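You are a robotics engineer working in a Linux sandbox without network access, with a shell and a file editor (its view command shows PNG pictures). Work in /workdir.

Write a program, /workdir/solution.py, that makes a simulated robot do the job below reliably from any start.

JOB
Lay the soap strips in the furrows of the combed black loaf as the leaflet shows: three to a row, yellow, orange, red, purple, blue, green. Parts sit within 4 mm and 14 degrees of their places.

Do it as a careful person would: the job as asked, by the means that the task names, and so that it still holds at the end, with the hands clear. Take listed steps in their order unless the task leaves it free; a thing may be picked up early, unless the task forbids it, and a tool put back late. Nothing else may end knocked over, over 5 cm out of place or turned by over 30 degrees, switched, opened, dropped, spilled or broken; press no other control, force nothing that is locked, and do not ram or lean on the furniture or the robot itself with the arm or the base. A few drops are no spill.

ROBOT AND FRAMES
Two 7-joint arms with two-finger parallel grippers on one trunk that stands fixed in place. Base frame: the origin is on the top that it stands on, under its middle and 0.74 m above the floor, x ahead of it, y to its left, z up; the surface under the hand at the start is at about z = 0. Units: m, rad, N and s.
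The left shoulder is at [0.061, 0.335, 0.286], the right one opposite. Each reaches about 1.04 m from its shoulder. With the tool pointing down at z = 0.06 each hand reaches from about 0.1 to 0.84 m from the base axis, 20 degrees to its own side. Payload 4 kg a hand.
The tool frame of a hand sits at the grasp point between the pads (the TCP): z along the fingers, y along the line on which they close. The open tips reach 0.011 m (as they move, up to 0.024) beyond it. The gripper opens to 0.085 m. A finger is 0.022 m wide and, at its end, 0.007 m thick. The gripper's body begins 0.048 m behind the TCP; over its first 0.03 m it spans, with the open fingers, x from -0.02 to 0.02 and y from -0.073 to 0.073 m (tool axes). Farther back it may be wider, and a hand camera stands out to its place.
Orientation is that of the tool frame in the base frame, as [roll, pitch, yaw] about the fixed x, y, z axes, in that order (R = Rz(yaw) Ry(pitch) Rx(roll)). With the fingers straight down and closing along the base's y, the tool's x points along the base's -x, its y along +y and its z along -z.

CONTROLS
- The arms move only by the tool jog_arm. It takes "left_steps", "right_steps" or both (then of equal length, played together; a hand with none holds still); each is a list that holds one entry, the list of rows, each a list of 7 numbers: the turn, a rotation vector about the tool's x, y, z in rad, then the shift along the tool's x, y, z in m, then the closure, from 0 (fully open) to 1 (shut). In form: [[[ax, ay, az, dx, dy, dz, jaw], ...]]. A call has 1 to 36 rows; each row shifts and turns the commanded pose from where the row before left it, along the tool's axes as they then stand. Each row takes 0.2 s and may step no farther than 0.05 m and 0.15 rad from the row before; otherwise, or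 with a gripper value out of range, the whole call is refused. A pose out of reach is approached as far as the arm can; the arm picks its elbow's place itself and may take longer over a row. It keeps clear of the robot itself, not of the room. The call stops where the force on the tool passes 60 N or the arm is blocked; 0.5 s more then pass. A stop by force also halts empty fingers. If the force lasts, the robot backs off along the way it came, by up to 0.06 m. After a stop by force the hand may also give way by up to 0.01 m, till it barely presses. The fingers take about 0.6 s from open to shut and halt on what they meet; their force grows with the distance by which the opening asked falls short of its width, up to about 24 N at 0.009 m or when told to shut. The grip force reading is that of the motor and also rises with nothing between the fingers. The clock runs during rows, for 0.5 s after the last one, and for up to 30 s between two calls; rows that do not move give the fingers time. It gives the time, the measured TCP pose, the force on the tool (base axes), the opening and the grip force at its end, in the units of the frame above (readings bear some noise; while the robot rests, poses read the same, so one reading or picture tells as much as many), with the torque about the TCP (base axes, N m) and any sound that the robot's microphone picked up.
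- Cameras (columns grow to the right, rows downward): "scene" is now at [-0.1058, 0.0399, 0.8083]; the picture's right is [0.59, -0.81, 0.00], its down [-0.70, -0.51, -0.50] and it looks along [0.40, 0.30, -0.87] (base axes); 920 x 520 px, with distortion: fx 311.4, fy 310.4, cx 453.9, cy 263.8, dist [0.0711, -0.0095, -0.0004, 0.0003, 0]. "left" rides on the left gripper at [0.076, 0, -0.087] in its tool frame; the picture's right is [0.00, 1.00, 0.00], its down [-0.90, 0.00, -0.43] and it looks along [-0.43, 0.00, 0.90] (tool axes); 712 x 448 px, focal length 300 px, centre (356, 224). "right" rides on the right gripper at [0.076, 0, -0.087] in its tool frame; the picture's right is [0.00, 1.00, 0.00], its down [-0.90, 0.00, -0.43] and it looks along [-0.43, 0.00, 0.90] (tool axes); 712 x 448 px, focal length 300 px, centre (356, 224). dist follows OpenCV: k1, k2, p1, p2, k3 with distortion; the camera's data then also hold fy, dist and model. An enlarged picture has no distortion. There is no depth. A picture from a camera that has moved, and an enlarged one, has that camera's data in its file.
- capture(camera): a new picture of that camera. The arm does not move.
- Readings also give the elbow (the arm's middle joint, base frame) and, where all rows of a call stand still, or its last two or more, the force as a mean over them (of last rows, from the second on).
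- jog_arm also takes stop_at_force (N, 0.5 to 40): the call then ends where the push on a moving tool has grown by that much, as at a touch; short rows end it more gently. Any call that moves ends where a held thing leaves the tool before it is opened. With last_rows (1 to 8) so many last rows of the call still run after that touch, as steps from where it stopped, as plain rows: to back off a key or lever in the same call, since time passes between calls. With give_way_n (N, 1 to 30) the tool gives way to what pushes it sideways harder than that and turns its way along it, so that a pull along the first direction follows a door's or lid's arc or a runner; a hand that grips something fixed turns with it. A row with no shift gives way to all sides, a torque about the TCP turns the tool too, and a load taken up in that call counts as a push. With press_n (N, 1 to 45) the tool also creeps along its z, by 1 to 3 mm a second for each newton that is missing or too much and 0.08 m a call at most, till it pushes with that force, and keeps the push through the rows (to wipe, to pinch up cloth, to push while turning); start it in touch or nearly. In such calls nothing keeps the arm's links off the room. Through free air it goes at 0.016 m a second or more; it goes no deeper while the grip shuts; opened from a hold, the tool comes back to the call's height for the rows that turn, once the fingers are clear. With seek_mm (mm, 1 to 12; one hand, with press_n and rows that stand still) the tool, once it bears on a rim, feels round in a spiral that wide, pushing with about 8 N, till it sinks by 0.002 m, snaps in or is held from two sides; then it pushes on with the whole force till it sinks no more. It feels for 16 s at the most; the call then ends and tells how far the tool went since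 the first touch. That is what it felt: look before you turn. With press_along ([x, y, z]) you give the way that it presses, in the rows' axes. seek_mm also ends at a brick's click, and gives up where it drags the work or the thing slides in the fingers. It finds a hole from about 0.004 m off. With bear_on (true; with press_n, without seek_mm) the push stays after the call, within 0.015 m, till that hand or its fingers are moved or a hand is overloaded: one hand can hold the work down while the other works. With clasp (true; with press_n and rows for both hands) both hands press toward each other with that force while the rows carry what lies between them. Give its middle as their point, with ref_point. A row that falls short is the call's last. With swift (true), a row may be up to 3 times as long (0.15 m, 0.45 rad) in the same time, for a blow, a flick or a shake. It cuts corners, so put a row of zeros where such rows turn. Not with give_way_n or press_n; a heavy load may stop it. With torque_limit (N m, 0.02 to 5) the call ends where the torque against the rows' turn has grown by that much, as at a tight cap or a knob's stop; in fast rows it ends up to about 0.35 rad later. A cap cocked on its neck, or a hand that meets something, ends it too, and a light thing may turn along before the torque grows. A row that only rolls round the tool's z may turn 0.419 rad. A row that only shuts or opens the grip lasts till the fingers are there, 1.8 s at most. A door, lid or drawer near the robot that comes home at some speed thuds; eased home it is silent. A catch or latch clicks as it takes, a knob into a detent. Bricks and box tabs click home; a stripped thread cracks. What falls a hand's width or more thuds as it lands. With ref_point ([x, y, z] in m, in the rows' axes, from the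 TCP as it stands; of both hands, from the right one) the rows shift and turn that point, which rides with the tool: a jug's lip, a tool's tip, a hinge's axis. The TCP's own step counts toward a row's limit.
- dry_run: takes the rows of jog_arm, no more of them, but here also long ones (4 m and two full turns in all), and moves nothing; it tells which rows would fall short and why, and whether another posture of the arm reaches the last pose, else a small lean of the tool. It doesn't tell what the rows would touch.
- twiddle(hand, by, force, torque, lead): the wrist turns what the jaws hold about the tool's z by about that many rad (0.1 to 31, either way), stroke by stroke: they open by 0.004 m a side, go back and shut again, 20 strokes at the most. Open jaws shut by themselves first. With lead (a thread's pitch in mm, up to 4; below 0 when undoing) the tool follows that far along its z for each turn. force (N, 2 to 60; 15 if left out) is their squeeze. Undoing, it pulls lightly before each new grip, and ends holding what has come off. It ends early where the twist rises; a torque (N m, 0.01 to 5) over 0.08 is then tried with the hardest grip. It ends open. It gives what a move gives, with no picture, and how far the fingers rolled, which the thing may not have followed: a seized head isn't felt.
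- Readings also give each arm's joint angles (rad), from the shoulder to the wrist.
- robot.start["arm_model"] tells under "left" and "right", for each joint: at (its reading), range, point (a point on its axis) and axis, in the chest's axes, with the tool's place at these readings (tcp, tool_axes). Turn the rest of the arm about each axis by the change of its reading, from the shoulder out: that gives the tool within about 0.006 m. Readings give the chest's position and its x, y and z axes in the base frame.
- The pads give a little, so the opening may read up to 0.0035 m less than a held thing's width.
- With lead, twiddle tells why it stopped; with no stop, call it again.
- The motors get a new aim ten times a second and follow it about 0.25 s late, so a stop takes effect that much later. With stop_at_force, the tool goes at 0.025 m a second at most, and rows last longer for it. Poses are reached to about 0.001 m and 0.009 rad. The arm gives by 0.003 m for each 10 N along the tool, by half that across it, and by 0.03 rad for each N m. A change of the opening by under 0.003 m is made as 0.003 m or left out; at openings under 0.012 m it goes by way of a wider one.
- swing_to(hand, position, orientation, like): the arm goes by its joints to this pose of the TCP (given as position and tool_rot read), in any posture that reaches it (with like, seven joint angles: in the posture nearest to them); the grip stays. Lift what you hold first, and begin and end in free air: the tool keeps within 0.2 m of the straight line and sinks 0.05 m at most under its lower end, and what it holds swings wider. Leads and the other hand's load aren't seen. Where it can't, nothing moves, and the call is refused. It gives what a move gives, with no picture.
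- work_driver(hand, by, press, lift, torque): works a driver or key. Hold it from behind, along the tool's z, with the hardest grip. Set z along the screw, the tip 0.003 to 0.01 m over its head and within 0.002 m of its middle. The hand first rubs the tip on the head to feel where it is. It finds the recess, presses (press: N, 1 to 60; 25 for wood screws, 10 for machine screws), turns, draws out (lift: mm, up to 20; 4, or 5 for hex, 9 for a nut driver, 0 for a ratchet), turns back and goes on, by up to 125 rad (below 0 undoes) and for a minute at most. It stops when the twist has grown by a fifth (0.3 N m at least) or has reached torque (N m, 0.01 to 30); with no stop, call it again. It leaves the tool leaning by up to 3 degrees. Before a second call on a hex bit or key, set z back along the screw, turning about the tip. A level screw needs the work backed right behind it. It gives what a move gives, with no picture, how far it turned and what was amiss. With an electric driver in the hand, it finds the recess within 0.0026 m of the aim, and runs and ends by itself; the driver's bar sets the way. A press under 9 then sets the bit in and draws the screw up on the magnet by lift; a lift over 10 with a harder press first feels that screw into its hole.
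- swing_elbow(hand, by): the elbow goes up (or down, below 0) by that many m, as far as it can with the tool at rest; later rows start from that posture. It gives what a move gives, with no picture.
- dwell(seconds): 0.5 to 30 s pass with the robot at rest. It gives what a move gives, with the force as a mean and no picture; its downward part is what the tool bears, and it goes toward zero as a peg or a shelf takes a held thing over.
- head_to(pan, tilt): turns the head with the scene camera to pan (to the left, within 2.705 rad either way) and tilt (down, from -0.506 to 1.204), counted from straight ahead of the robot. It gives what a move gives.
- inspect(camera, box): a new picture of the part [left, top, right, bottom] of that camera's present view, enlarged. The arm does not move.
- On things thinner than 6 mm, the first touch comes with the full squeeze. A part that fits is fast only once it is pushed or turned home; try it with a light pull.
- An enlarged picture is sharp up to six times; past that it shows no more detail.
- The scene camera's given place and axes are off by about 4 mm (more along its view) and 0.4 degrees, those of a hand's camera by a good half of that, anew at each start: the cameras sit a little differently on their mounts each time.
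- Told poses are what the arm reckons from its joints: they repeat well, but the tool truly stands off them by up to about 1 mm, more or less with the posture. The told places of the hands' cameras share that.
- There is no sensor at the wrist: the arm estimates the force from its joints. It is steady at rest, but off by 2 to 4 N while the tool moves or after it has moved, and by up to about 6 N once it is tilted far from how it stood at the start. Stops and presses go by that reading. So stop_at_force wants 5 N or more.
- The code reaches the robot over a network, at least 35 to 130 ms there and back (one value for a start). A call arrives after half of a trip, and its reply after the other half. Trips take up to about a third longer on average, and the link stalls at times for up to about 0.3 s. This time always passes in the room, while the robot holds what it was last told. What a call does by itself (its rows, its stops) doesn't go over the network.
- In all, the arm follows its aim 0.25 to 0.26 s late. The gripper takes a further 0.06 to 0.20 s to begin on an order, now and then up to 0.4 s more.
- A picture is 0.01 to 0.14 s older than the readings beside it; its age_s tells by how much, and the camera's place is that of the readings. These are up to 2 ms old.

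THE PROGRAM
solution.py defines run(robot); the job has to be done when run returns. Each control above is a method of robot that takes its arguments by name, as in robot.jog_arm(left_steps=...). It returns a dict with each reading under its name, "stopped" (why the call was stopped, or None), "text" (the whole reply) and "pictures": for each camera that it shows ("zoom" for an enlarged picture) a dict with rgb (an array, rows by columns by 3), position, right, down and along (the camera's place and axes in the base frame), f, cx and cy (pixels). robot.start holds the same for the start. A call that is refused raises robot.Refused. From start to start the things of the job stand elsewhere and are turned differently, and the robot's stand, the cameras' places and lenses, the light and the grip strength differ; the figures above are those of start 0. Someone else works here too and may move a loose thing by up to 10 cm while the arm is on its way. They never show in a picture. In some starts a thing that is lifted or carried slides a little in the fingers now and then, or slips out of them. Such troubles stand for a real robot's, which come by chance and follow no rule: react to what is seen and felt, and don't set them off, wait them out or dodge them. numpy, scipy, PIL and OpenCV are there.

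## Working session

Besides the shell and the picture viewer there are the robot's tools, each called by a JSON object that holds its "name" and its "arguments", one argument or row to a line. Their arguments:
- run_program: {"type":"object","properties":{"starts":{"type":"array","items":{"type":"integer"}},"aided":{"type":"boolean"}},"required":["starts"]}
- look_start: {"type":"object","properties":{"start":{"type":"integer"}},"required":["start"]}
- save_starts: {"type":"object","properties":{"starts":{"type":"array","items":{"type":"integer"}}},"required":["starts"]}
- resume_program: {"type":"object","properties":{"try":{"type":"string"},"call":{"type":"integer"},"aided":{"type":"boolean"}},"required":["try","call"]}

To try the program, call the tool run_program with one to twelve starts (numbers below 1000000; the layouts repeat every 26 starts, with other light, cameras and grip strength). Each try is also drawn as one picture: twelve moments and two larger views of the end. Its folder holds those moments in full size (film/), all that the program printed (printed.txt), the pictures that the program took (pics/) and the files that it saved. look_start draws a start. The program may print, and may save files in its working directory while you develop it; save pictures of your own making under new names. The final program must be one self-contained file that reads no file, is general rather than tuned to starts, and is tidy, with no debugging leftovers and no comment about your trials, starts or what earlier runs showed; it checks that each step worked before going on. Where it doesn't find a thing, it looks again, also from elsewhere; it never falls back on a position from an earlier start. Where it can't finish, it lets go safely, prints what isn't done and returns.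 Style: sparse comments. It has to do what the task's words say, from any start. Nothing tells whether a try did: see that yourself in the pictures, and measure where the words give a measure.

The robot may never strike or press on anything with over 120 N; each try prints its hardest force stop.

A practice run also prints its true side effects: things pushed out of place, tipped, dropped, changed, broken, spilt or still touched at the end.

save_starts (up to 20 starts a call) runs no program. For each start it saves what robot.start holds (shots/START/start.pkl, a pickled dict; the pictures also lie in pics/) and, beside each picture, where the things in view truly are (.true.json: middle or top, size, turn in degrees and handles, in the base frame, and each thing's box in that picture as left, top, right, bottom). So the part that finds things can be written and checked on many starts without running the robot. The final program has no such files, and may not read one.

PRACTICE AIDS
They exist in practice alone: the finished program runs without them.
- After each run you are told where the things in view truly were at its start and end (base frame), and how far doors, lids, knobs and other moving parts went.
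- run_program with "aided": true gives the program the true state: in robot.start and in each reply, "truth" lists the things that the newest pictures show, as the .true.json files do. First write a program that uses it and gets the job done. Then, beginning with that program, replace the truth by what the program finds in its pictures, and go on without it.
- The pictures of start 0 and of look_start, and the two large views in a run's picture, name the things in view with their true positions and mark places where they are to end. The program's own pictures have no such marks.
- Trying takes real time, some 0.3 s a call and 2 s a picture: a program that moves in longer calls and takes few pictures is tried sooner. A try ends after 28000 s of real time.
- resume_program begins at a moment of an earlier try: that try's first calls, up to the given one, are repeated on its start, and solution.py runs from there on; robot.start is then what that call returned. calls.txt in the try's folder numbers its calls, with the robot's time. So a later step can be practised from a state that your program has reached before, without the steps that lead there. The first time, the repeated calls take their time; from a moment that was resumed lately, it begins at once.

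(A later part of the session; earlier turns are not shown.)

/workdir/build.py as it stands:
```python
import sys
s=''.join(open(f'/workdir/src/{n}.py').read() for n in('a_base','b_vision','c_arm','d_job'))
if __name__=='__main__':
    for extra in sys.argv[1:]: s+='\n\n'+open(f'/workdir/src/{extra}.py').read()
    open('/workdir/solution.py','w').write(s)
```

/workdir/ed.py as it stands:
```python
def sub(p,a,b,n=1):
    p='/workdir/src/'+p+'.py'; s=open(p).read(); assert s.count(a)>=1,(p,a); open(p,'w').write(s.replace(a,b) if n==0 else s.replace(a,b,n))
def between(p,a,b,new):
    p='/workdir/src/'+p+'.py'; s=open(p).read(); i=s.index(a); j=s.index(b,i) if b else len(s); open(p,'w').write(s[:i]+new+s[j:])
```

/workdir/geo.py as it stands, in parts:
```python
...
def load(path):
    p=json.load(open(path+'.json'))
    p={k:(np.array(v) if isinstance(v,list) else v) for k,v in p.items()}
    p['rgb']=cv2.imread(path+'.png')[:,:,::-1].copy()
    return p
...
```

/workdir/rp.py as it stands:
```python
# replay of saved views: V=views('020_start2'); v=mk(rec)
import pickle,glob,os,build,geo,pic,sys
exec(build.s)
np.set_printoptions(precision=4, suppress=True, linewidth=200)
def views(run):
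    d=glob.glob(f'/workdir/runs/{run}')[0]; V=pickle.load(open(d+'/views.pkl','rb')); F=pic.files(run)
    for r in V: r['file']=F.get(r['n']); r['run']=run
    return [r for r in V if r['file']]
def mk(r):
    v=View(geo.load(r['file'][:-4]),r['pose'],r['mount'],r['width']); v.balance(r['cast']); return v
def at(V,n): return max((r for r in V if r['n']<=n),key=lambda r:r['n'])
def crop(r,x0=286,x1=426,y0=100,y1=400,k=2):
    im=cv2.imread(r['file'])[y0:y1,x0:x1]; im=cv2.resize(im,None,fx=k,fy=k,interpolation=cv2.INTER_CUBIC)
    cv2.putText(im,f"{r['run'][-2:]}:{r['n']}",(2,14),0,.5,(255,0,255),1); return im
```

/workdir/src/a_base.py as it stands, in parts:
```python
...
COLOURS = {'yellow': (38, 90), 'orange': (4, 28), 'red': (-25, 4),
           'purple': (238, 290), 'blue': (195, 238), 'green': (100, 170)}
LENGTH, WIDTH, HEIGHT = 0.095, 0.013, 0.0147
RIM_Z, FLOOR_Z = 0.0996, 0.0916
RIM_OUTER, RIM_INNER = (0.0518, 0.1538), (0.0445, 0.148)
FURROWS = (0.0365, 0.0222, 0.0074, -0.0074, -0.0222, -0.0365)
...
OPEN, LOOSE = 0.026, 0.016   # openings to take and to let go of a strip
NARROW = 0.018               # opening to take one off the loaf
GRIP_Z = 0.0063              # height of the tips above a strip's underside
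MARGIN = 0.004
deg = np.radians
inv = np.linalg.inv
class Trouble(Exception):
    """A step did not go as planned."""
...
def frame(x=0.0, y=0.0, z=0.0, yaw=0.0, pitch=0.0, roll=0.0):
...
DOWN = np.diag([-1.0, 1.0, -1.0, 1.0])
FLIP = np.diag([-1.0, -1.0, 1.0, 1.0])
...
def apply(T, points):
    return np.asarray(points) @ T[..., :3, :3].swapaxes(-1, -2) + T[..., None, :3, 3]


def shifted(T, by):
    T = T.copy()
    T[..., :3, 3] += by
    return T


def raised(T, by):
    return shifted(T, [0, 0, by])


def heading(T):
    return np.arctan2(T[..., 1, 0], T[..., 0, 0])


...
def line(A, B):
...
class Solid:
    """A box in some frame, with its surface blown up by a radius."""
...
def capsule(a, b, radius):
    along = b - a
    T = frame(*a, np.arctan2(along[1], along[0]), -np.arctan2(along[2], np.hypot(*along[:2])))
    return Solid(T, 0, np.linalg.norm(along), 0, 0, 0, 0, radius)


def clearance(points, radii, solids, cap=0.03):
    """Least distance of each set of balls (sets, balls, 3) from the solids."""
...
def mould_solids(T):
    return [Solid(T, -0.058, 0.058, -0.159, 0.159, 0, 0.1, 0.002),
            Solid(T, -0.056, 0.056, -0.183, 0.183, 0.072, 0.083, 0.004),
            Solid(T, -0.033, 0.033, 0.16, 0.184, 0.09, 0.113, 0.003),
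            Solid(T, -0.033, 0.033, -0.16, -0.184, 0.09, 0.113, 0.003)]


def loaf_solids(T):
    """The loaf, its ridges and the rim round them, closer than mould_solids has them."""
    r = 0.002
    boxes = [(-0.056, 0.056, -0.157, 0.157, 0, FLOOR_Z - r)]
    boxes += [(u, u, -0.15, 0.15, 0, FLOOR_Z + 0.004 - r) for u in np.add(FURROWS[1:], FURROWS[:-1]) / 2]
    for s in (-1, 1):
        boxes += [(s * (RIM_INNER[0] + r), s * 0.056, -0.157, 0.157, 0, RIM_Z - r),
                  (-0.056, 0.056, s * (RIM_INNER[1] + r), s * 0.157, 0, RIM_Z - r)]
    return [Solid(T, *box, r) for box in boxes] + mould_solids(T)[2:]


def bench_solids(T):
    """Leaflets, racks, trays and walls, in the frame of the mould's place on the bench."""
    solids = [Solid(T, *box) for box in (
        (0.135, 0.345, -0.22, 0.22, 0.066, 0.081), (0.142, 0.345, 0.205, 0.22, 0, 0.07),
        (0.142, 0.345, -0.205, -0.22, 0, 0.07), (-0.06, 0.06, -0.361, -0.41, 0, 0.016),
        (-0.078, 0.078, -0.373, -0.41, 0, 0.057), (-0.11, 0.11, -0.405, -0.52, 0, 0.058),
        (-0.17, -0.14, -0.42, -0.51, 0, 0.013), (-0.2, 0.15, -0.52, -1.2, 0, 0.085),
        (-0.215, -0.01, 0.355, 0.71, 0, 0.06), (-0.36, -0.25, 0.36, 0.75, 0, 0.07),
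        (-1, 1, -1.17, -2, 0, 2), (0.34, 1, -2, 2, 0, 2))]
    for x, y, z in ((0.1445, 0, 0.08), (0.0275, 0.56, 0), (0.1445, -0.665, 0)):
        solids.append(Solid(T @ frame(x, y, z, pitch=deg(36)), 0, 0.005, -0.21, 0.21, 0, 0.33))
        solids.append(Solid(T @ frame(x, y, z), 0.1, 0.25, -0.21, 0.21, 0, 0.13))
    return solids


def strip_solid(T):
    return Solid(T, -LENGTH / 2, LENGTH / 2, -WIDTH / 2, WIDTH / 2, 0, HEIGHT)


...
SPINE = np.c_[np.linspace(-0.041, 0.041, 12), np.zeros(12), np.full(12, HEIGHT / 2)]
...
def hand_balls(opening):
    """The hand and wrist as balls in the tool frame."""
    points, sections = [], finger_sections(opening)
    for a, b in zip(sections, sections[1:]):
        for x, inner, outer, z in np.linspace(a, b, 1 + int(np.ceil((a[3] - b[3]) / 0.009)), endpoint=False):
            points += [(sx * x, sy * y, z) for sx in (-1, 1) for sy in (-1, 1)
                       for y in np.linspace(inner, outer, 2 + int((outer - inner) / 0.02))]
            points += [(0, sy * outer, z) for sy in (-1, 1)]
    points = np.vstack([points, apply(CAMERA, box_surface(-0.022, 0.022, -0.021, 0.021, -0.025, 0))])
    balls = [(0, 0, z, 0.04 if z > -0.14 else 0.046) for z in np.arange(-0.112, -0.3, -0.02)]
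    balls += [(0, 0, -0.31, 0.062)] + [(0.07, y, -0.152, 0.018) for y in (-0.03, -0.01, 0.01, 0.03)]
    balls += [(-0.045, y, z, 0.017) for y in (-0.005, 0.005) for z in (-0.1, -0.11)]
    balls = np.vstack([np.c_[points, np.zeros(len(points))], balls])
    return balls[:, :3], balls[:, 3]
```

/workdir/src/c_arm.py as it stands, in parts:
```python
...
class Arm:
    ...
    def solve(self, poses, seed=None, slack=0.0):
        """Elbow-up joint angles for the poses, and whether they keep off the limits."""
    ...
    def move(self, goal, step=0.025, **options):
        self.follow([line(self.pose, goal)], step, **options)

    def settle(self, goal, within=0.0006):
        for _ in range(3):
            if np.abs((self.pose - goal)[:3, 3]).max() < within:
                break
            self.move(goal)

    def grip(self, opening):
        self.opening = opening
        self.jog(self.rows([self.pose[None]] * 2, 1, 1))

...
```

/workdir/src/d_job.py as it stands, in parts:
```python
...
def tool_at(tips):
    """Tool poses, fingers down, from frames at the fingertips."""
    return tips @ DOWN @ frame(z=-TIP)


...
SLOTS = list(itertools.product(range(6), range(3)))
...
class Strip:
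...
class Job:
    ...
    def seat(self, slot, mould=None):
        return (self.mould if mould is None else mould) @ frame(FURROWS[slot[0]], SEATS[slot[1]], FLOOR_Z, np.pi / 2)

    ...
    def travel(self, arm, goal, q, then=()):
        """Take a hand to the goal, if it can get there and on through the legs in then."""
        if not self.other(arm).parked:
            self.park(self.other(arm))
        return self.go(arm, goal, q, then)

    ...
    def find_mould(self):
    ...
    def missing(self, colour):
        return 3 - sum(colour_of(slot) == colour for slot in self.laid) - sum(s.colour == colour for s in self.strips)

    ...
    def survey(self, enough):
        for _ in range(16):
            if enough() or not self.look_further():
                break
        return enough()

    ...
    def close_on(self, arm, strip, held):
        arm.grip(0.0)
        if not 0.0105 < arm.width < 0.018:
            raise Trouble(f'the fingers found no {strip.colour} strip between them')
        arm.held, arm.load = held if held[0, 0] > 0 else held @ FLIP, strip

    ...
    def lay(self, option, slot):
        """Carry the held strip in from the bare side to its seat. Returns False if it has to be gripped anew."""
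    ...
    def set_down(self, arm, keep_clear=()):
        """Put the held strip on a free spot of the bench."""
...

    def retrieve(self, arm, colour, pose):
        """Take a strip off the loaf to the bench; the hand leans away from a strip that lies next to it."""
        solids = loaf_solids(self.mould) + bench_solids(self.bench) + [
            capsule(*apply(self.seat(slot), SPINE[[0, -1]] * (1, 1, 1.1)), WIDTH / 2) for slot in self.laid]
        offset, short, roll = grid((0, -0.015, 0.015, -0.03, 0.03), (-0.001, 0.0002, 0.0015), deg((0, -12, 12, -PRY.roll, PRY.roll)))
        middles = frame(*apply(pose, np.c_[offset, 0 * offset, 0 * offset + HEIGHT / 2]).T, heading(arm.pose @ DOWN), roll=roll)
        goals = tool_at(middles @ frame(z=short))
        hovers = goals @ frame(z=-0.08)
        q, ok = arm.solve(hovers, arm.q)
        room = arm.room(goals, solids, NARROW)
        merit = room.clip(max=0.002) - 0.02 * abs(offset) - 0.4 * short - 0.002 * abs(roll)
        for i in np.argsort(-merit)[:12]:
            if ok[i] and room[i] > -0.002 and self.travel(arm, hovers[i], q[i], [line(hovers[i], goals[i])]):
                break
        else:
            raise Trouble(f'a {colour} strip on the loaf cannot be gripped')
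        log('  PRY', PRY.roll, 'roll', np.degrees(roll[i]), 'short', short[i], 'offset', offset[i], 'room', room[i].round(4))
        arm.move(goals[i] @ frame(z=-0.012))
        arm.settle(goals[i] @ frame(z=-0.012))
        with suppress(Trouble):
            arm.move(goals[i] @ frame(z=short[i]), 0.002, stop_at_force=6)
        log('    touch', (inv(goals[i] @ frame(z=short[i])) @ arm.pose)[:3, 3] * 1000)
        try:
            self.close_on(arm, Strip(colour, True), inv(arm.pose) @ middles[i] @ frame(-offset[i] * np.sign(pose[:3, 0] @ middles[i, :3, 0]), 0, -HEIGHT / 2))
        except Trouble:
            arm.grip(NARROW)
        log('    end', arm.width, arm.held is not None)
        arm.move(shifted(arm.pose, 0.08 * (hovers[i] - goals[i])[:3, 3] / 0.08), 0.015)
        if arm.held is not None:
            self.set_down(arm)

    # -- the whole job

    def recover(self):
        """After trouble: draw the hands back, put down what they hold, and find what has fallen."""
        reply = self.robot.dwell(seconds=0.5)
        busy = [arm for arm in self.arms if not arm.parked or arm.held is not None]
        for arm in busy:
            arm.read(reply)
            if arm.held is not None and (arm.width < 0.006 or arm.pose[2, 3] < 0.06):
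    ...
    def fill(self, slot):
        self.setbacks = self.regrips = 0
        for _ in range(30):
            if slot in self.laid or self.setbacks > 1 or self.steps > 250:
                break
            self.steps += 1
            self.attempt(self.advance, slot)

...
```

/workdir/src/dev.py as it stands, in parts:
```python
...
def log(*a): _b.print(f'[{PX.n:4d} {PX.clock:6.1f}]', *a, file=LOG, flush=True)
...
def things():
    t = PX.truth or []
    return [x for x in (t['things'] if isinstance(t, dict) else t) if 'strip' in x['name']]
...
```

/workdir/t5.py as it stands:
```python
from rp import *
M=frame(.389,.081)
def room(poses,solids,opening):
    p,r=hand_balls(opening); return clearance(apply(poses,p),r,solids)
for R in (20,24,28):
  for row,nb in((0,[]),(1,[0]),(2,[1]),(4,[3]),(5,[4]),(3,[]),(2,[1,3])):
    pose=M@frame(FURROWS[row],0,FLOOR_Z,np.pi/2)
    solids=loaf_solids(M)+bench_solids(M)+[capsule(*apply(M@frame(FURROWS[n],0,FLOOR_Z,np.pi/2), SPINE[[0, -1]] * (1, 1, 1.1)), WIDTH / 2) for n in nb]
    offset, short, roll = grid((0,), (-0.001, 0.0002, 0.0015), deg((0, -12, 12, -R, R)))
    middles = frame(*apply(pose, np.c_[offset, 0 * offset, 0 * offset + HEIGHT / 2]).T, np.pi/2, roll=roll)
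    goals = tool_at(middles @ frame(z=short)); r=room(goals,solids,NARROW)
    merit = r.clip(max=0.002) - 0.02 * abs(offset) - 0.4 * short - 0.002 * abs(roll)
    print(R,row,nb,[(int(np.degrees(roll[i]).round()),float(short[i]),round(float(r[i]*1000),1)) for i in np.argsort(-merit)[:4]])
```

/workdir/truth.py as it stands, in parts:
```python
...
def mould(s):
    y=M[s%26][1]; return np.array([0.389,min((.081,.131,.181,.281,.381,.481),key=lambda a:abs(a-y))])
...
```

```bash
cd /workdir && python - <<'E'
from ed import *
between('a_base',"def loaf_solids","def bench_solids",'''def loaf_cores(T, seats):
    """The loaf, its ridges, its rim and the strips in these seats, each pared down by SKIN."""
    boxes = [(-0.056, 0.056, -0.157, 0.157, 0, FLOOR_Z - SKIN)]
    boxes += [(u, u, -0.15, 0.15, 0, FLOOR_Z + 0.004 - SKIN) for u in np.add(FURROWS[1:], FURROWS[:-1]) / 2]
    for s in (-1, 1):
        boxes += [(s * (RIM_INNER[0] + SKIN), s * 0.056, -0.157, 0.157, 0, RIM_Z - SKIN),
                  (-0.056, 0.056, s * (RIM_INNER[1] + SKIN), s * 0.157, 0, RIM_Z - SKIN)]
    strips = [capsule(*apply(seat, SPINE[[0, -1]] * (1, 1, 1.1)), WIDTH / 2 - SKIN) for seat in seats]
    return [Solid(T, *box) for box in boxes] + mould_solids(T)[2:] + strips


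''')
sub('a_base',"MARGIN = 0.004\n","MARGIN, SKIN = 0.004, 0.002\n")
sub('a_base',"np.linspace(inner, outer, 2 + int((outer - inner) / 0.02))]","np.linspace(inner, outer, 5 if z == sections[0, 3] else 2 + int((outer - inner) / 0.02))]")
between('d_job',"        solids = loaf_solids(self.mould)","        offset, short, roll","""        solids = loaf_cores(self.mould, map(self.seat, self.laid)) + bench_solids(self.bench)
""")
sub('d_job',"room = arm.room(goals, solids, NARROW)\n        merit","room = arm.room(goals, solids, NARROW) - SKIN\n        merit")
sub('d_job',"room[i] > -0.002 and","room[i] > -0.0019 and")
E
sed -i 's/solids=loaf_solids.*/solids=loaf_cores(M,[M@frame(FURROWS[n],0,FLOOR_Z,np.pi\/2) for n in nb])+bench_solids(M)/; s/r=room(goals,solids,NARROW)/r=room(goals,solids,NARROW)-SKIN/' t5.py; python t5.py
```

```text
20 0 [] [(-12, 0.0002, 1.7), (-12, 0.0015, 3.0), (-12, -0.001, 0.5), (0, 0.0015, 0.9)]
20 1 [0] [(12, -0.001, -1.8), (-20, 0.0015, -0.7), (20, -0.001, -2.1), (-20, 0.0002, -1.9)]
20 2 [1] [(12, -0.001, -1.8), (-20, 0.0015, -0.5), (20, -0.001, -1.6), (-20, 0.0002, -1.8)]
20 4 [3] [(12, -0.001, -1.8), (20, -0.001, -1.6), (20, 0.0002, -1.8), (-20, -0.001, -3.0)]
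20 5 [4] [(12, -0.001, -1.8), (20, -0.001, -2.1), (20, 0.0002, -2.3), (12, 0.0002, -3.0)]
20 3 [] [(0, -0.001, 2.7), (0, 0.0002, 3.9), (-12, 0.0002, 2.0), (12, 0.0002, 2.0)]
20 2 [1, 3] [(-20, 0.0002, -1.8), (20, 0.0002, -1.8), (20, -0.001, -3.0), (-20, -0.001, -3.0)]
24 0 [] [(-12, 0.0002, 1.7), (-12, 0.0015, 3.0), (-12, -0.001, 0.5), (0, 0.0015, 0.9)]
24 1 [0] [(-24, 0.0015, 0.2), (12, -0.001, -1.8), (-24, 0.0002, -1.0), (24, -0.001, -2.0)]
24 2 [1] [(-24, 0.0015, 0.2), (-24, 0.0002, -0.8), (12, -0.001, -1.8), (24, -0.001, -1.5)]
24 4 [3] [(12, -0.001, -1.8), (24, -0.001, -1.5), (-24, -0.001, -2.0), (-24, 0.0002, -1.8)]
24 5 [4] [(12, -0.001, -1.8), (24, -0.001, -2.0), (24, 0.0002, -2.5), (12, 0.0002, -3.0)]
24 3 [] [(0, -0.001, 2.7), (0, 0.0002, 3.9), (-12, 0.0002, 2.0), (12, 0.0002, 2.0)]
24 2 [1, 3] [(24, -0.001, -2.0), (-24, -0.001, -2.0), (24, 0.0002, -2.0), (-24, 0.0002, -2.0)]
28 0 [] [(-12, 0.0002, 1.7), (-12, 0.0015, 3.0), (-12, -0.001, 0.5), (0, 0.0015, 0.9)]
28 1 [0] [(-28, 0.0015, 0.1), (-28, 0.0002, -0.5), (12, -0.001, -1.8), (-28, -0.001, -1.7)]
28 2 [1] [(-28, 0.0015, 0.1), (-28, 0.0002, -0.5), (12, -0.001, -1.8), (-28, -0.001, -1.7)]
28 4 [3] [(12, -0.001, -1.8), (28, -0.001, -2.1), (28, 0.0002, -2.1), (12, 0.0002, -3.0)]
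28 5 [4] [(12, -0.001, -1.8), (28, -0.001, -2.4), (12, 0.0002, -3.0), (28, 0.0002, -2.6)]
28 3 [] [(0, -0.001, 2.7), (0, 0.0002, 3.9), (-12, 0.0002, 2.0), (12, 0.0002, 2.0)]
28 2 [1, 3] [(-28, -0.001, -2.1), (28, -0.001, -2.1), (28, 0.0002, -2.1), (-28, 0.0002, -2.1)]
```

```bash
cd /workdir && python - <<'E'
from ed import *
between('a_base',"def loaf_cores","def bench_solids",'''def rim_solids(T):
    return mould_solids(T)[2:] + [Solid(T, *box, 0, RIM_Z) for s in (-1, 1) for box in (
        (s * RIM_INNER[0], s * 0.058, -0.159, 0.159), (-0.058, 0.058, s * RIM_INNER[1], s * 0.159))]


''')
sub('a_base',"MARGIN, SKIN = 0.004, 0.002\n","MARGIN = 0.004\n")
sub('a_base',"5 if z == sections[0, 3] else 2 + int(","2 + int(")
between('d_job',"    def retrieve(self","    # -- the whole job",'''    def retrieve(self, arm, colour, pose):
        """Take a strip off the loaf to the bench. The hand leans away from what lies right beside the strip."""
        solids = rim_solids(self.mould) + [strip_solid(self.seat(slot)) for slot in self.laid]
        pose = pose if pose[:3, 0] @ (arm.pose @ DOWN)[:3, 0] > 0 else pose @ FLIP
        offsets = np.array((0, -0.015, 0.015, -0.03, 0.03))
        left, right = (1 * (clearance(apply(pose, [[(x - 0.01, y, 0.009), (x + 0.01, y, 0.009)] for x in offsets]), 0, solids) < 0.003)
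                       for y in (0.013, -0.013))
        i = np.argmin(left + right + abs(offsets))
        middle = frame(*apply(pose, [(offsets[i], 0, HEIGHT / 2)])[0], heading(pose), roll=deg(PRY.roll) * (left[i] - right[i]))
        goal = tool_at(middle @ frame(z=GRIP_Z - HEIGHT / 2))
        hover, near = goal @ frame(z=-0.085), goal @ frame(z=-0.014)
        log('  PRY', PRY.roll, left[i], right[i], offsets[i])
        (q,), (ok,) = arm.solve(hover[None], arm.q)
        if not (ok and self.travel(arm, hover, q, [line(hover, goal)])):
            raise Trouble(f'a {colour} strip on the loaf cannot be gripped')
        arm.move(near)
        arm.settle(near)
        with suppress(Trouble):
            arm.move(goal, 0.002, stop_at_force=PRY.force)
        log('    touch', (inv(goal) @ arm.pose)[:3, 3] * 1000)
        try:
            self.close_on(arm, Strip(colour, True), inv(arm.pose) @ middle @ frame(-offsets[i], 0, -HEIGHT / 2))
        except Trouble:
            arm.grip(NARROW)
        log('    end', arm.width, arm.held is not None)
        arm.move(hover, 0.015)
        if arm.held is not None:
            log('    end lifted', arm.width)
            self.set_down(arm)

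''')
E
cat > src/x_mend.py <<'E'
CAP = 1000
import zlib
PRY = SimpleNamespace(); RNG = None; SLOT = None
def state(job, tag):
    T = [t for t in things() if t['centre'][2] > .05]
    L = [(t['name'][:3], *np.round((inv(job.mould) @ np.r_[t['centre'], 1])[:3] * 1000 - (0, 0, 99)).astype(int).tolist(), int(t['yaw']) % 180, t['tilt']) for t in T]
    log('  STATE', tag, [l for l in L if l[5] > 8 or abs(l[4] - 90) > 3 or abs(l[1] - 1000 * FURROWS[[c[:3] for c in COLOURS].index(l[0])]) > 2.6], np.round(job.mould[:2, 3], 4))
_ret = Job.retrieve
def retrieve(self, arm, colour, pose):
    PRY.roll, PRY.force = RNG.choice([14, 20, 26, 32]), RNG.choice([6, 10]); _ret(self, arm, colour, pose)
Job.retrieve = retrieve
_over = Job.overlook
def overlook(self):
    r = _over(self); state(self, 'overlook'); self.mends = 0; return r
Job.overlook = overlook
_rel = Job.release
def release(self, arm, opening, away):
    if opening == LOOSE and SLOT is not None and not arm.load.tumbled:
        k = RNG.random(); U = self.mould[:3, 0]
        if k < .4:
            off = RNG.choice([-.004, -.003, .0035]); up = .004 * (off < 0); log('FAULT offset', off, up)
            with suppress(Trouble): arm.move(raised(shifted(arm.pose, off * U), up + .0005 * (off > 0)), .002, stop_at_force=8)
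        else:
            up, u, v = RNG.uniform(.008, .035), RNG.uniform(-.008, .008), RNG.uniform(-.003, .003); log('FAULT drop', np.round([up, u, v], 3))
            P = arm.pose; arm.move(raised(P, .012)); arm.move(raised(shifted(P, u * U + v * self.mould[:3, 1]), up + .004)); arm.held = None
            self.tumbled.add(arm.load.colour); arm.grip(OPEN); arm.move(raised(arm.pose, .03)); arm.move(raised(P, .06)); arm.opening = LOOSE; arm.move(shifted(P, away)); return
    _rel(self, arm, opening, away)
Job.release = release
_turn = Job.turn_over
def turn_over(self, option):
    arm = option.arm
    if SLOT is not None and arm in self.placers and arm.calibrated:
        log('FAULT side', option.width); arm.held = arm.held @ frame(0, np.median(arm.asides or [0])); self.regrips = 9
        if not self.lay(option, SLOT): self.set_down(arm)
        self.regrips = 0
    else: _turn(self, option)
Job.turn_over = turn_over
def work(self):
    global RNG, SLOT
    RNG = np.random.default_rng(zlib.crc32(np.asarray(self.robot.start['pictures']['scene']['rgb']).tobytes()))
    first = int(RNG.choice([0, 1, 2, 3, 3])); log('ROWS', first)
    self.find_mould()
    self.survey(lambda: all(self.missing(colour) <= 0 for colour in COLOURS))
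    for slot in [(first + r, c) for c in (1, 0, 2) for r in (0, 1)] + [(first + 2, c) for c in (1, 0, 2)]:
        SLOT = slot if slot[0] > first else None
        self.fill(slot)
        if slot not in self.laid or slot in self.askew: log('GAVE UP', slot)
    self.laid = set(SLOTS)
Job.work = work
E
python build.py dev x_mend && python -c "import solution" ; rm -f log.txt
```

```text
(no output)
```

{"name": "run_program", "arguments": {
  "starts": [17,18,19,21,22,23,24,25],
  "aided": true
}}

```text
start 17: the program ran to its end; ended at 1001 s after 839 calls; force stops 1, the hardest at 60 N; side effects: none; picture: runs/029_start17/film.png
truly, at the start (base frame, m): yellow soap strip middle [0.218, 0.046, 0.007], turned 16.0 degrees; yellow soap strip middle [0.274, 0.368, 0.007], turned -179.0 degrees; yellow soap strip middle [0.157, 0.227, 0.007], turned 69.0 degrees; orange soap strip middle [0.257, 0.23, 0.007], turned -3.0 degrees; orange soap strip middle [0.139, 0.04, 0.007], turned 83.0 degrees; orange soap strip middle [0.243, -0.199, 0.007], turned -91.0 degrees; red soap strip middle [0.552, -0.229, 0.007], turned -84.0 degrees; red soap strip middle [0.118, 0.115, 0.007], turned -177.0 degrees; red soap strip middle [0.105, -0.11, 0.007], turned 72.0 degrees; purple soap strip middle [0.388, 0.312, 0.007], turned 171.0 degrees; purple soap strip middle [0.391, 0.387, 0.007], turned 153.0 degrees; purple soap strip middle [0.259, -0.022, 0.007], turned 9.0 degrees; blue soap strip middle [0.251, 0.161, 0.007], turned 22.0 degrees; blue soap strip middle [0.255, -0.099, 0.007], turned 14.0 degrees; blue soap strip middle [0.423, -0.213, 0.007], turned -44.0 degrees; green soap strip middle [0.175, -0.212, 0.007], turned -124.0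 degrees
truly, at the end (base frame, m): yellow soap strip middle [0.218, 0.046, 0.007], turned 16.0 degrees; yellow soap strip middle [0.274, 0.368, 0.007], turned -179.0 degrees; yellow soap strip middle [0.157, 0.227, 0.007], turned 69.0 degrees; orange soap strip middle [0.257, 0.23, 0.007], turned -3.0 degrees; orange soap strip middle [0.139, 0.04, 0.007], turned 83.0 degrees; orange soap strip middle [0.243, -0.199, 0.007], turned -91.0 degrees; red soap strip middle [0.403, -0.016, 0.099], turned -90.0 degrees; red soap strip middle [0.403, 0.179, 0.099], turned -90.0 degrees; red soap strip middle [0.402, 0.082, 0.099], turned 90.0 degrees; purple soap strip middle [0.388, 0.177, 0.099], turned -90.0 degrees; purple soap strip middle [0.389, 0.081, 0.099], turned 90.0 degrees; purple soap strip middle [0.389, -0.014, 0.099], turned 90.0 degrees; blue soap strip middle [0.251, 0.161, 0.007], turned 22.0 degrees; blue soap strip middle [0.372, -0.017, 0.099], turned 90.0 degrees; blue soap strip middle [0.373, 0.082, 0.099], turned -90.0 degrees; green soap strip middle [0.175, -0.212, 0.007], turned -124.0 degrees
not done: CAP

start 18: the program ran to its end; ended at 1000 s after 839 calls; force stops 0; side effects: rb blue2 is still touched; picture: runs/029_start18/film.png
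truly, at the start (base frame, m): yellow soap strip middle [0.258, 0.121, 0.007], turned -32.0 degrees; yellow soap strip middle [0.428, 0.395, 0.007], turned 1.0 degrees; orange soap strip middle [0.255, 0.34, 0.007], turned -8.0 degrees; orange soap strip middle [0.16, -0.064, 0.007], turned -2.0 degrees; orange soap strip middle [0.519, -0.111, 0.007], turned -95.0 degrees; red soap strip middle [0.325, -0.038, 0.007], turned -13.0 degrees; red soap strip middle [0.257, 0.232, 0.007], turned 175.0 degrees; red soap strip middle [0.153, -0.19, 0.007], turned -177.0 degrees; purple soap strip middle [0.258, 0.45, 0.007], turned 21.0 degrees; purple soap strip middle [0.492, 0.478, 0.007], turned -140.0 degrees; purple soap strip middle [0.146, 0.024, 0.007], turned 75.0 degrees; blue soap strip middle [0.105, 0.194, 0.007], turned -79.0 degrees; blue soap strip middle [0.375, -0.147, 0.007], turned -161.0 degrees; blue soap strip middle [0.367, -0.104, 0.007], turned 0.0 degrees; green soap strip middle [0.177, -0.113, 0.007], turned -168.0 degrees; green soap strip middle [0.272, 0.4, 0.007], turned -5.0 degrees
truly, at the end (base frame, m): yellow soap strip middle [0.258, 0.121, 0.007], turned -32.0 degrees; yellow soap strip middle [0.138, 0.417, 0.007], turned 0.0 degrees; yellow soap strip middle [0.428, 0.395, 0.007], turned 1.0 degrees; orange soap strip middle [0.255, 0.34, 0.007], turned -8.0 degrees; orange soap strip middle [0.16, -0.064, 0.007], turned -2.0 degrees; orange soap strip middle [0.519, -0.111, 0.007], turned -95.0 degrees; red soap strip middle [0.409, 0.278, 0.099], turned 91.0 degrees; red soap strip middle [0.413, 0.084, 0.099], turned 91.0 degrees; red soap strip middle [0.411, 0.181, 0.099], turned -89.0 degrees; purple soap strip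 middle [0.396, 0.181, 0.099], turned -89.0 degrees; purple soap strip middle [0.398, 0.081, 0.099], turned -89.0 degrees; purple soap strip middle [0.394, 0.278, 0.099], turned 91.0 degrees; blue soap strip middle [0.105, 0.194, 0.007], turned -79.0 degrees; blue soap strip middle [0.375, -0.147, 0.007], turned -161.0 degrees; blue soap strip middle [0.387, 0.176, 0.132], turned 92.0 degrees; green soap strip middle [0.177, -0.113, 0.007], turned -168.0 degrees
not done: CAP

start 19: the program ran to its end; ended at 798 s after 649 calls; force stops 0; side effects: none; picture: runs/029_start19/film.png
truly, at the start (base frame, m): yellow soap strip middle [0.12, 0.026, 0.007], turned 157.0 degrees; yellow soap strip middle [0.177, 0.376, 0.007], turned 3.0 degrees; yellow soap strip middle [0.267, 0.336, 0.007], turned 177.0 degrees; orange soap strip middle [0.273, 0.248, 0.007], turned 108.0 degrees; orange soap strip middle [0.245, 0.025, 0.007], turned -4.0 degrees; orange soap strip middle [0.484, -0.162, 0.007], turned 19.0 degrees; red soap strip middle [0.151, -0.072, 0.007], turned 168.0 degrees; red soap strip middle [0.23, 0.15, 0.007], turned -4.0 degrees; red soap strip middle [0.305, -0.129, 0.007], turned -4.0 degrees; purple soap strip middle [0.37, 0.39, 0.007], turned -176.0 degrees; purple soap strip middle [0.378, 0.312, 0.007], turned 13.0 degrees; purple soap strip middle [0.144, 0.153, 0.007], turned 108.0 degrees; blue soap strip middle [0.487, 0.304, 0.007], turned -94.0 degrees; blue soap strip middle [0.448, -0.239, 0.007], turned 6.0 degrees; blue soap strip middle [0.326, -0.218, 0.007], turned -165.0 degrees; green soap strip middle [0.17, -0.159, 0.007], turned -76.0 degrees
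truly, at the end (base frame, m): yellow soap strip middle [0.12, 0.026, 0.007], turned 157.0 degrees; yellow soap strip middle [0.177, 0.376, 0.007], turned 3.0 degrees; yellow soap strip middle [0.267, 0.336, 0.007], turned 177.0 degrees; orange soap strip middle [0.273, 0.248, 0.007], turned 108.0 degrees; orange soap strip middle [0.245, 0.025, 0.007], turned -4.0 degrees; orange soap strip middle [0.484, -0.162, 0.007], turned 19.0 degrees; red soap strip middle [0.151, -0.072, 0.007], turned 168.0 degrees; red soap strip middle [0.23, 0.15, 0.007], turned -4.0 degrees; red soap strip middle [0.305, -0.129, 0.007], turned -4.0 degrees; purple soap strip middle [0.382, -0.017, 0.099], turned 90.0 degrees; purple soap strip middle [0.382, 0.18, 0.099], turned 90.0 degrees; purple soap strip middle [0.382, 0.083, 0.099], turned 90.0 degrees; blue soap strip middle [0.366, 0.177, 0.099], turned -90.0 degrees; blue soap strip middle [0.367, -0.015, 0.099], turned 90.0 degrees; blue soap strip middle [0.368, 0.081, 0.099], turned -90.0 degrees; green soap strip middle [0.352, -0.017, 0.099], turned -90.0 degrees
not done: blue strip 2 lies askew in its furrow
not done: green strip 2 lies askew in its furrow

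start 21: the program ran to its end; ended at 975 s after 737 calls; force stops 1, the hardest at 60 N; side effects: none; picture: runs/029_start21/film.png
truly, at the start (base frame, m): yellow soap strip middle [0.231, 0.454, 0.007], turned -5.0 degrees; yellow soap strip middle [0.061, 0.677, 0.007], turned 32.0 degrees; yellow soap strip middle [0.457, 0.724, 0.007], turned -6.0 degrees; orange soap strip middle [0.228, 0.633, 0.007], turned 13.0 degrees; orange soap strip middle [0.233, 0.332, 0.007], turned 4.0 degrees; orange soap strip middle [0.382, 0.233, 0.007], turned -178.0 degrees; red soap strip middle [0.489, 0.185, 0.007], turned 142.0 degrees; red soap strip middle [0.149, 0.538, 0.007], turned -173.0 degrees; red soap strip middle [0.221, 0.368, 0.007], turned 0.0 degrees; purple soap strip middle [0.48, 0.535, 0.007], turned 92.0 degrees; purple soap strip middle [0.287, 0.747, 0.007], turned -47.0 degrees; purple soap strip middle [0.119, 0.477, 0.007], turned 33.0 degrees; blue soap strip middle [0.262, 0.592, 0.007], turned 2.0 degrees; blue soap strip middle [0.198, 0.28, 0.007], turned -2.0 degrees; blue soap strip middle [0.291, 0.194, 0.007], turned -97.0 degrees; green soap strip middle [0.195, 0.115, 0.007], turned -136.0 degrees
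truly, at the end (base frame, m): yellow soap strip middle [0.231, 0.454, 0.007], turned -5.0 degrees; yellow soap strip middle [0.061, 0.677, 0.007], turned 32.0 degrees; yellow soap strip middle [0.457, 0.724, 0.007], turned -6.0 degrees; orange soap strip middle [0.412, 0.48, 0.099], turned -90.0 degrees; orange soap strip middle [0.412, 0.58, 0.099], turned 90.0 degrees; orange soap strip middle [0.412, 0.383, 0.099], turned -90.0 degrees; red soap strip middle [0.397, 0.48, 0.099], turned -90.0 degrees; red soap strip middle [0.398, 0.383, 0.099], turned 90.0 degrees; red soap strip middle [0.397, 0.58, 0.099], turned 90.0 degrees; purple soap strip middle [0.382, 0.578, 0.099], turned 90.0 degrees; purple soap strip middle [0.382, 0.481, 0.099], turned -90.0 degrees; purple soap strip middle [0.383, 0.384, 0.099], turned 90.0 degrees; blue soap strip middle [0.262, 0.592, 0.007], turned 2.0 degrees; blue soap strip middle [0.198, 0.28, 0.007], turned -2.0 degrees; blue soap strip middle [0.291, 0.194, 0.007], turned -97.0 degrees; green soap strip middle [0.195, 0.115, 0.007], turned -136.0 degrees
not done: red strip 1 lies askew in its furrow
not done: purple strip 1 lies askew in its furrow

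start 22: the program ran to its end; ended at 997 s after 800 calls; force stops 0; side effects: none; picture: runs/029_start22/film.png
truly, at the start (base frame, m): yellow soap strip middle [0.215, 0.258, 0.007], turned 174.0 degrees; yellow soap strip middle [0.129, 0.565, 0.007], turned -19.0 degrees; yellow soap strip middle [0.416, 0.496, 0.007], turned -6.0 degrees; orange soap strip middle [0.24, 0.429, 0.007], turned -14.0 degrees; orange soap strip middle [0.26, 0.133, 0.007], turned -18.0 degrees; orange soap strip middle [0.135, 0.057, 0.007], turned 177.0 degrees; red soap strip middle [0.268, 0.051, 0.007], turned -17.0 degrees; red soap strip middle [0.089, 0.215, 0.007], turned 74.0 degrees; purple soap strip middle [0.291, 0.547, 0.007], turned 27.0 degrees; purple soap strip middle [0.437, 0.576, 0.007], turned -1.0 degrees; purple soap strip middle [0.213, 0.222, 0.007], turned 1.0 degrees; blue soap strip middle [0.189, 0.322, 0.007], turned 149.0 degrees; blue soap strip middle [0.222, -0.083, 0.007], turned -6.0 degrees; blue soap strip middle [0.38, 0.034, 0.007], turned 159.0 degrees; green soap strip middle [0.224, -0.037, 0.007], turned 1.0 degrees; green soap strip middle [0.233, 0.487, 0.007], turned 13.0 degrees
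truly, at the end (base frame, m): yellow soap strip middle [0.215, 0.258, 0.007], turned 174.0 degrees; yellow soap strip middle [0.416, 0.496, 0.007], turned -6.0 degrees; orange soap strip middle [0.24, 0.429, 0.007], turned -14.0 degrees; orange soap strip middle [0.26, 0.133, 0.007], turned -18.0 degrees; orange soap strip middle [0.135, 0.057, 0.007], turned 177.0 degrees; red soap strip middle [0.268, 0.051, 0.007], turned -17.0 degrees; red soap strip middle [0.129, 0.485, 0.007], turned 41.0 degrees; red soap strip middle [0.089, 0.215, 0.007], turned 74.0 degrees; purple soap strip middle [0.382, 0.281, 0.099], turned -90.0 degrees; purple soap strip middle [0.382, 0.183, 0.099], turned -90.0 degrees; purple soap strip middle [0.382, 0.38, 0.099], turned 90.0 degrees; blue soap strip middle [0.367, 0.377, 0.099], turned 90.0 degrees; blue soap strip middle [0.368, 0.281, 0.099], turned 90.0 degrees; blue soap strip middle [0.367, 0.185, 0.099], turned -90.0 degrees; green soap strip middle [0.352, 0.281, 0.099], turned 90.0 degrees; green soap strip middle [0.352, 0.182, 0.099], turned -90.0 degrees
not done: blue strip 2 lies askew in its furrow
not done: green strip 2 lies askew in its furrow

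start 23: the program ran to its end; ended at 930 s after 703 calls; force stops 1, the hardest at 60 N; side effects: none; picture: runs/029_start23/film.png
truly, at the start (base frame, m): yellow soap strip middle [0.262, 0.453, 0.007], turned -180.0 degrees; yellow soap strip middle [0.092, 0.521, 0.007], turned -98.0 degrees; yellow soap strip middle [0.302, 0.756, 0.007], turned 44.0 degrees; orange soap strip middle [0.257, 0.638, 0.007], turned 5.0 degrees; orange soap strip middle [0.167, 0.328, 0.007], turned 0.0 degrees; orange soap strip middle [0.269, 0.256, 0.007], turned 76.0 degrees; red soap strip middle [0.467, 0.25, 0.007], turned -166.0 degrees; red soap strip middle [0.268, 0.554, 0.007], turned -19.0 degrees; red soap strip middle [0.235, 0.381, 0.007], turned 16.0 degrees; purple soap strip middle [0.537, 0.767, 0.007], turned 171.0 degrees; purple soap strip middle [0.489, 0.667, 0.007], turned -102.0 degrees; purple soap strip middle [0.148, 0.266, 0.007], turned 179.0 degrees; blue soap strip middle [0.123, 0.723, 0.007], turned -125.0 degrees; blue soap strip middle [0.145, 0.418, 0.007], turned -77.0 degrees; blue soap strip middle [0.465, 0.192, 0.007], turned 3.0 degrees; green soap strip middle [0.359, 0.227, 0.007], turned -136.0 degrees
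truly, at the end (base frame, m): yellow soap strip middle [0.429, 0.581, 0.099], turned 90.0 degrees; yellow soap strip middle [0.428, 0.383, 0.099], turned 90.0 degrees; yellow soap strip middle [0.428, 0.482, 0.099], turned 90.0 degrees; orange soap strip middle [0.414, 0.581, 0.099], turned -90.0 degrees; orange soap strip middle [0.413, 0.383, 0.099], turned 90.0 degrees; orange soap strip middle [0.413, 0.482, 0.099], turned 90.0 degrees; red soap strip middle [0.398, 0.381, 0.099], turned -90.0 degrees; red soap strip middle [0.398, 0.481, 0.099], turned -90.0 degrees; red soap strip middle [0.399, 0.581, 0.099], turned 90.0 degrees; purple soap strip middle [0.537, 0.767, 0.007], turned 171.0 degrees; purple soap strip middle [0.489, 0.667, 0.007], turned -102.0 degrees; purple soap strip middle [0.148, 0.266, 0.007], turned 179.0 degrees; blue soap strip middle [0.123, 0.723, 0.007], turned -125.0 degrees; blue soap strip middle [0.145, 0.418, 0.007], turned -77.0 degrees; blue soap strip middle [0.465, 0.192, 0.007], turned 3.0 degrees; green soap strip middle [0.359, 0.227, 0.007], turned -136.0 degrees
not done: red strip 3 lies askew in its furrow

start 24: the program ran to its end; ended at 921 s after 801 calls; force stops 0; side effects: none; picture: runs/029_start24/film.png
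truly, at the start (base frame, m): yellow soap strip middle [0.236, 0.152, 0.007], turned -156.0 degrees; yellow soap strip middle [0.21, 0.567, 0.007], turned 159.0 degrees; yellow soap strip middle [0.377, 0.493, 0.007], turned -2.0 degrees; orange soap strip middle [0.18, 0.309, 0.007], turned 178.0 degrees; orange soap strip middle [0.083, 0.121, 0.007], turned -111.0 degrees; orange soap strip middle [0.374, 0.044, 0.007], turned 11.0 degrees; red soap strip middle [0.218, 0.035, 0.007], turned 1.0 degrees; red soap strip middle [0.256, 0.351, 0.007], turned -11.0 degrees; red soap strip middle [0.153, -0.094, 0.007], turned -146.0 degrees; purple soap strip middle [0.306, 0.564, 0.007], turned -98.0 degrees; purple soap strip middle [0.394, 0.584, 0.007], turned 171.0 degrees; purple soap strip middle [0.208, 0.242, 0.007], turned 11.0 degrees; blue soap strip middle [0.244, 0.394, 0.007], turned 4.0 degrees; blue soap strip middle [0.235, 0.079, 0.007], turned 9.0 degrees; blue soap strip middle [0.489, 0.027, 0.007], turned 12.0 degrees; green soap strip middle [0.184, -0.018, 0.007], turned -8.0 degrees
truly, at the end (base frame, m): yellow soap strip middle [0.236, 0.152, 0.007], turned -156.0 degrees; yellow soap strip middle [0.21, 0.567, 0.007], turned 159.0 degrees; yellow soap strip middle [0.377, 0.493, 0.007], turned -2.0 degrees; orange soap strip middle [0.18, 0.309, 0.007], turned 178.0 degrees; orange soap strip middle [0.083, 0.121, 0.007], turned -111.0 degrees; orange soap strip middle [0.374, 0.044, 0.007], turned 11.0 degrees; red soap strip middle [0.4, 0.183, 0.099], turned 90.0 degrees; red soap strip middle [0.398, 0.379, 0.099], turned 90.0 degrees; red soap strip middle [0.398, 0.283, 0.099], turned -90.0 degrees; purple soap strip middle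 [0.384, 0.28, 0.099], turned -90.0 degrees; purple soap strip middle [0.384, 0.183, 0.099], turned -90.0 degrees; purple soap strip middle [0.383, 0.381, 0.099], turned 90.0 degrees; blue soap strip middle [0.368, 0.38, 0.099], turned 90.0 degrees; blue soap strip middle [0.368, 0.28, 0.099], turned 90.0 degrees; blue soap strip middle [0.369, 0.184, 0.099], turned 90.0 degrees; green soap strip middle [0.184, -0.018, 0.007], turned -8.0 degrees
not done: purple strip 1 lies askew in its furrow
not done: blue strip 1 lies askew in its furrow
not done: blue strip 2 lies askew in its furrow

start 25: the program ran to its end; ended at 1001 s after 852 calls; force stops 0; side effects: none; picture: runs/029_start25/film.png
truly, at the start (base frame, m): yellow soap strip middle [0.246, 0.112, 0.007], turned -6.0 degrees; yellow soap strip middle [0.245, 0.424, 0.007], turned 155.0 degrees; yellow soap strip middle [0.423, 0.378, 0.007], turned -2.0 degrees; orange soap strip middle [0.247, 0.289, 0.007], turned 6.0 degrees; orange soap strip middle [0.283, -0.001, 0.007], turned -127.0 degrees; orange soap strip middle [0.403, -0.144, 0.007], turned 19.0 degrees; red soap strip middle [0.448, -0.089, 0.007], turned 8.0 degrees; red soap strip middle [0.129, 0.179, 0.007], turned 111.0 degrees; red soap strip middle [0.137, 0.034, 0.007], turned 23.0 degrees; purple soap strip middle [0.373, 0.411, 0.007], turned -1.0 degrees; purple soap strip middle [0.412, 0.447, 0.007], turned -5.0 degrees; purple soap strip middle [0.253, 0.072, 0.007], turned -1.0 degrees; blue soap strip middle [0.251, 0.209, 0.007], turned -21.0 degrees; blue soap strip middle [0.204, -0.067, 0.007], turned -108.0 degrees; blue soap strip middle [0.417, -0.191, 0.007], turned -176.0 degrees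; green soap strip middle [0.104, -0.073, 0.007], turned -119.0 degrees
truly, at the end (base frame, m): yellow soap strip middle [0.246, 0.112, 0.007], turned -6.0 degrees; yellow soap strip middle [0.245, 0.424, 0.007], turned 155.0 degrees; yellow soap strip middle [0.423, 0.378, 0.007], turned -2.0 degrees; orange soap strip middle [0.247, 0.289, 0.007], turned 6.0 degrees; orange soap strip middle [0.283, -0.001, 0.007], turned -127.0 degrees; orange soap strip middle [0.403, -0.144, 0.007], turned 19.0 degrees; red soap strip middle [0.399, 0.229, 0.099], turned -90.0 degrees; red soap strip middle [0.4, 0.035, 0.099], turned 90.0 degrees; red soap strip middle [0.399, 0.13, 0.099], turned 91.0 degrees; purple soap strip middle [0.383, 0.131, 0.099], turned -90.0 degrees; purple soap strip middle [0.383, 0.227, 0.099], turned -90.0 degrees; purple soap strip middle [0.384, 0.032, 0.099], turned -90.0 degrees; blue soap strip middle [0.367, 0.032, 0.1], turned -90.0 degrees; blue soap strip middle [0.369, 0.129, 0.099], turned -90.0 degrees; blue soap strip middle [0.417, -0.191, 0.007], turned -176.0 degrees; green soap strip middle [0.104, -0.073, 0.007], turned -119.0 degrees
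not done: CAP
```

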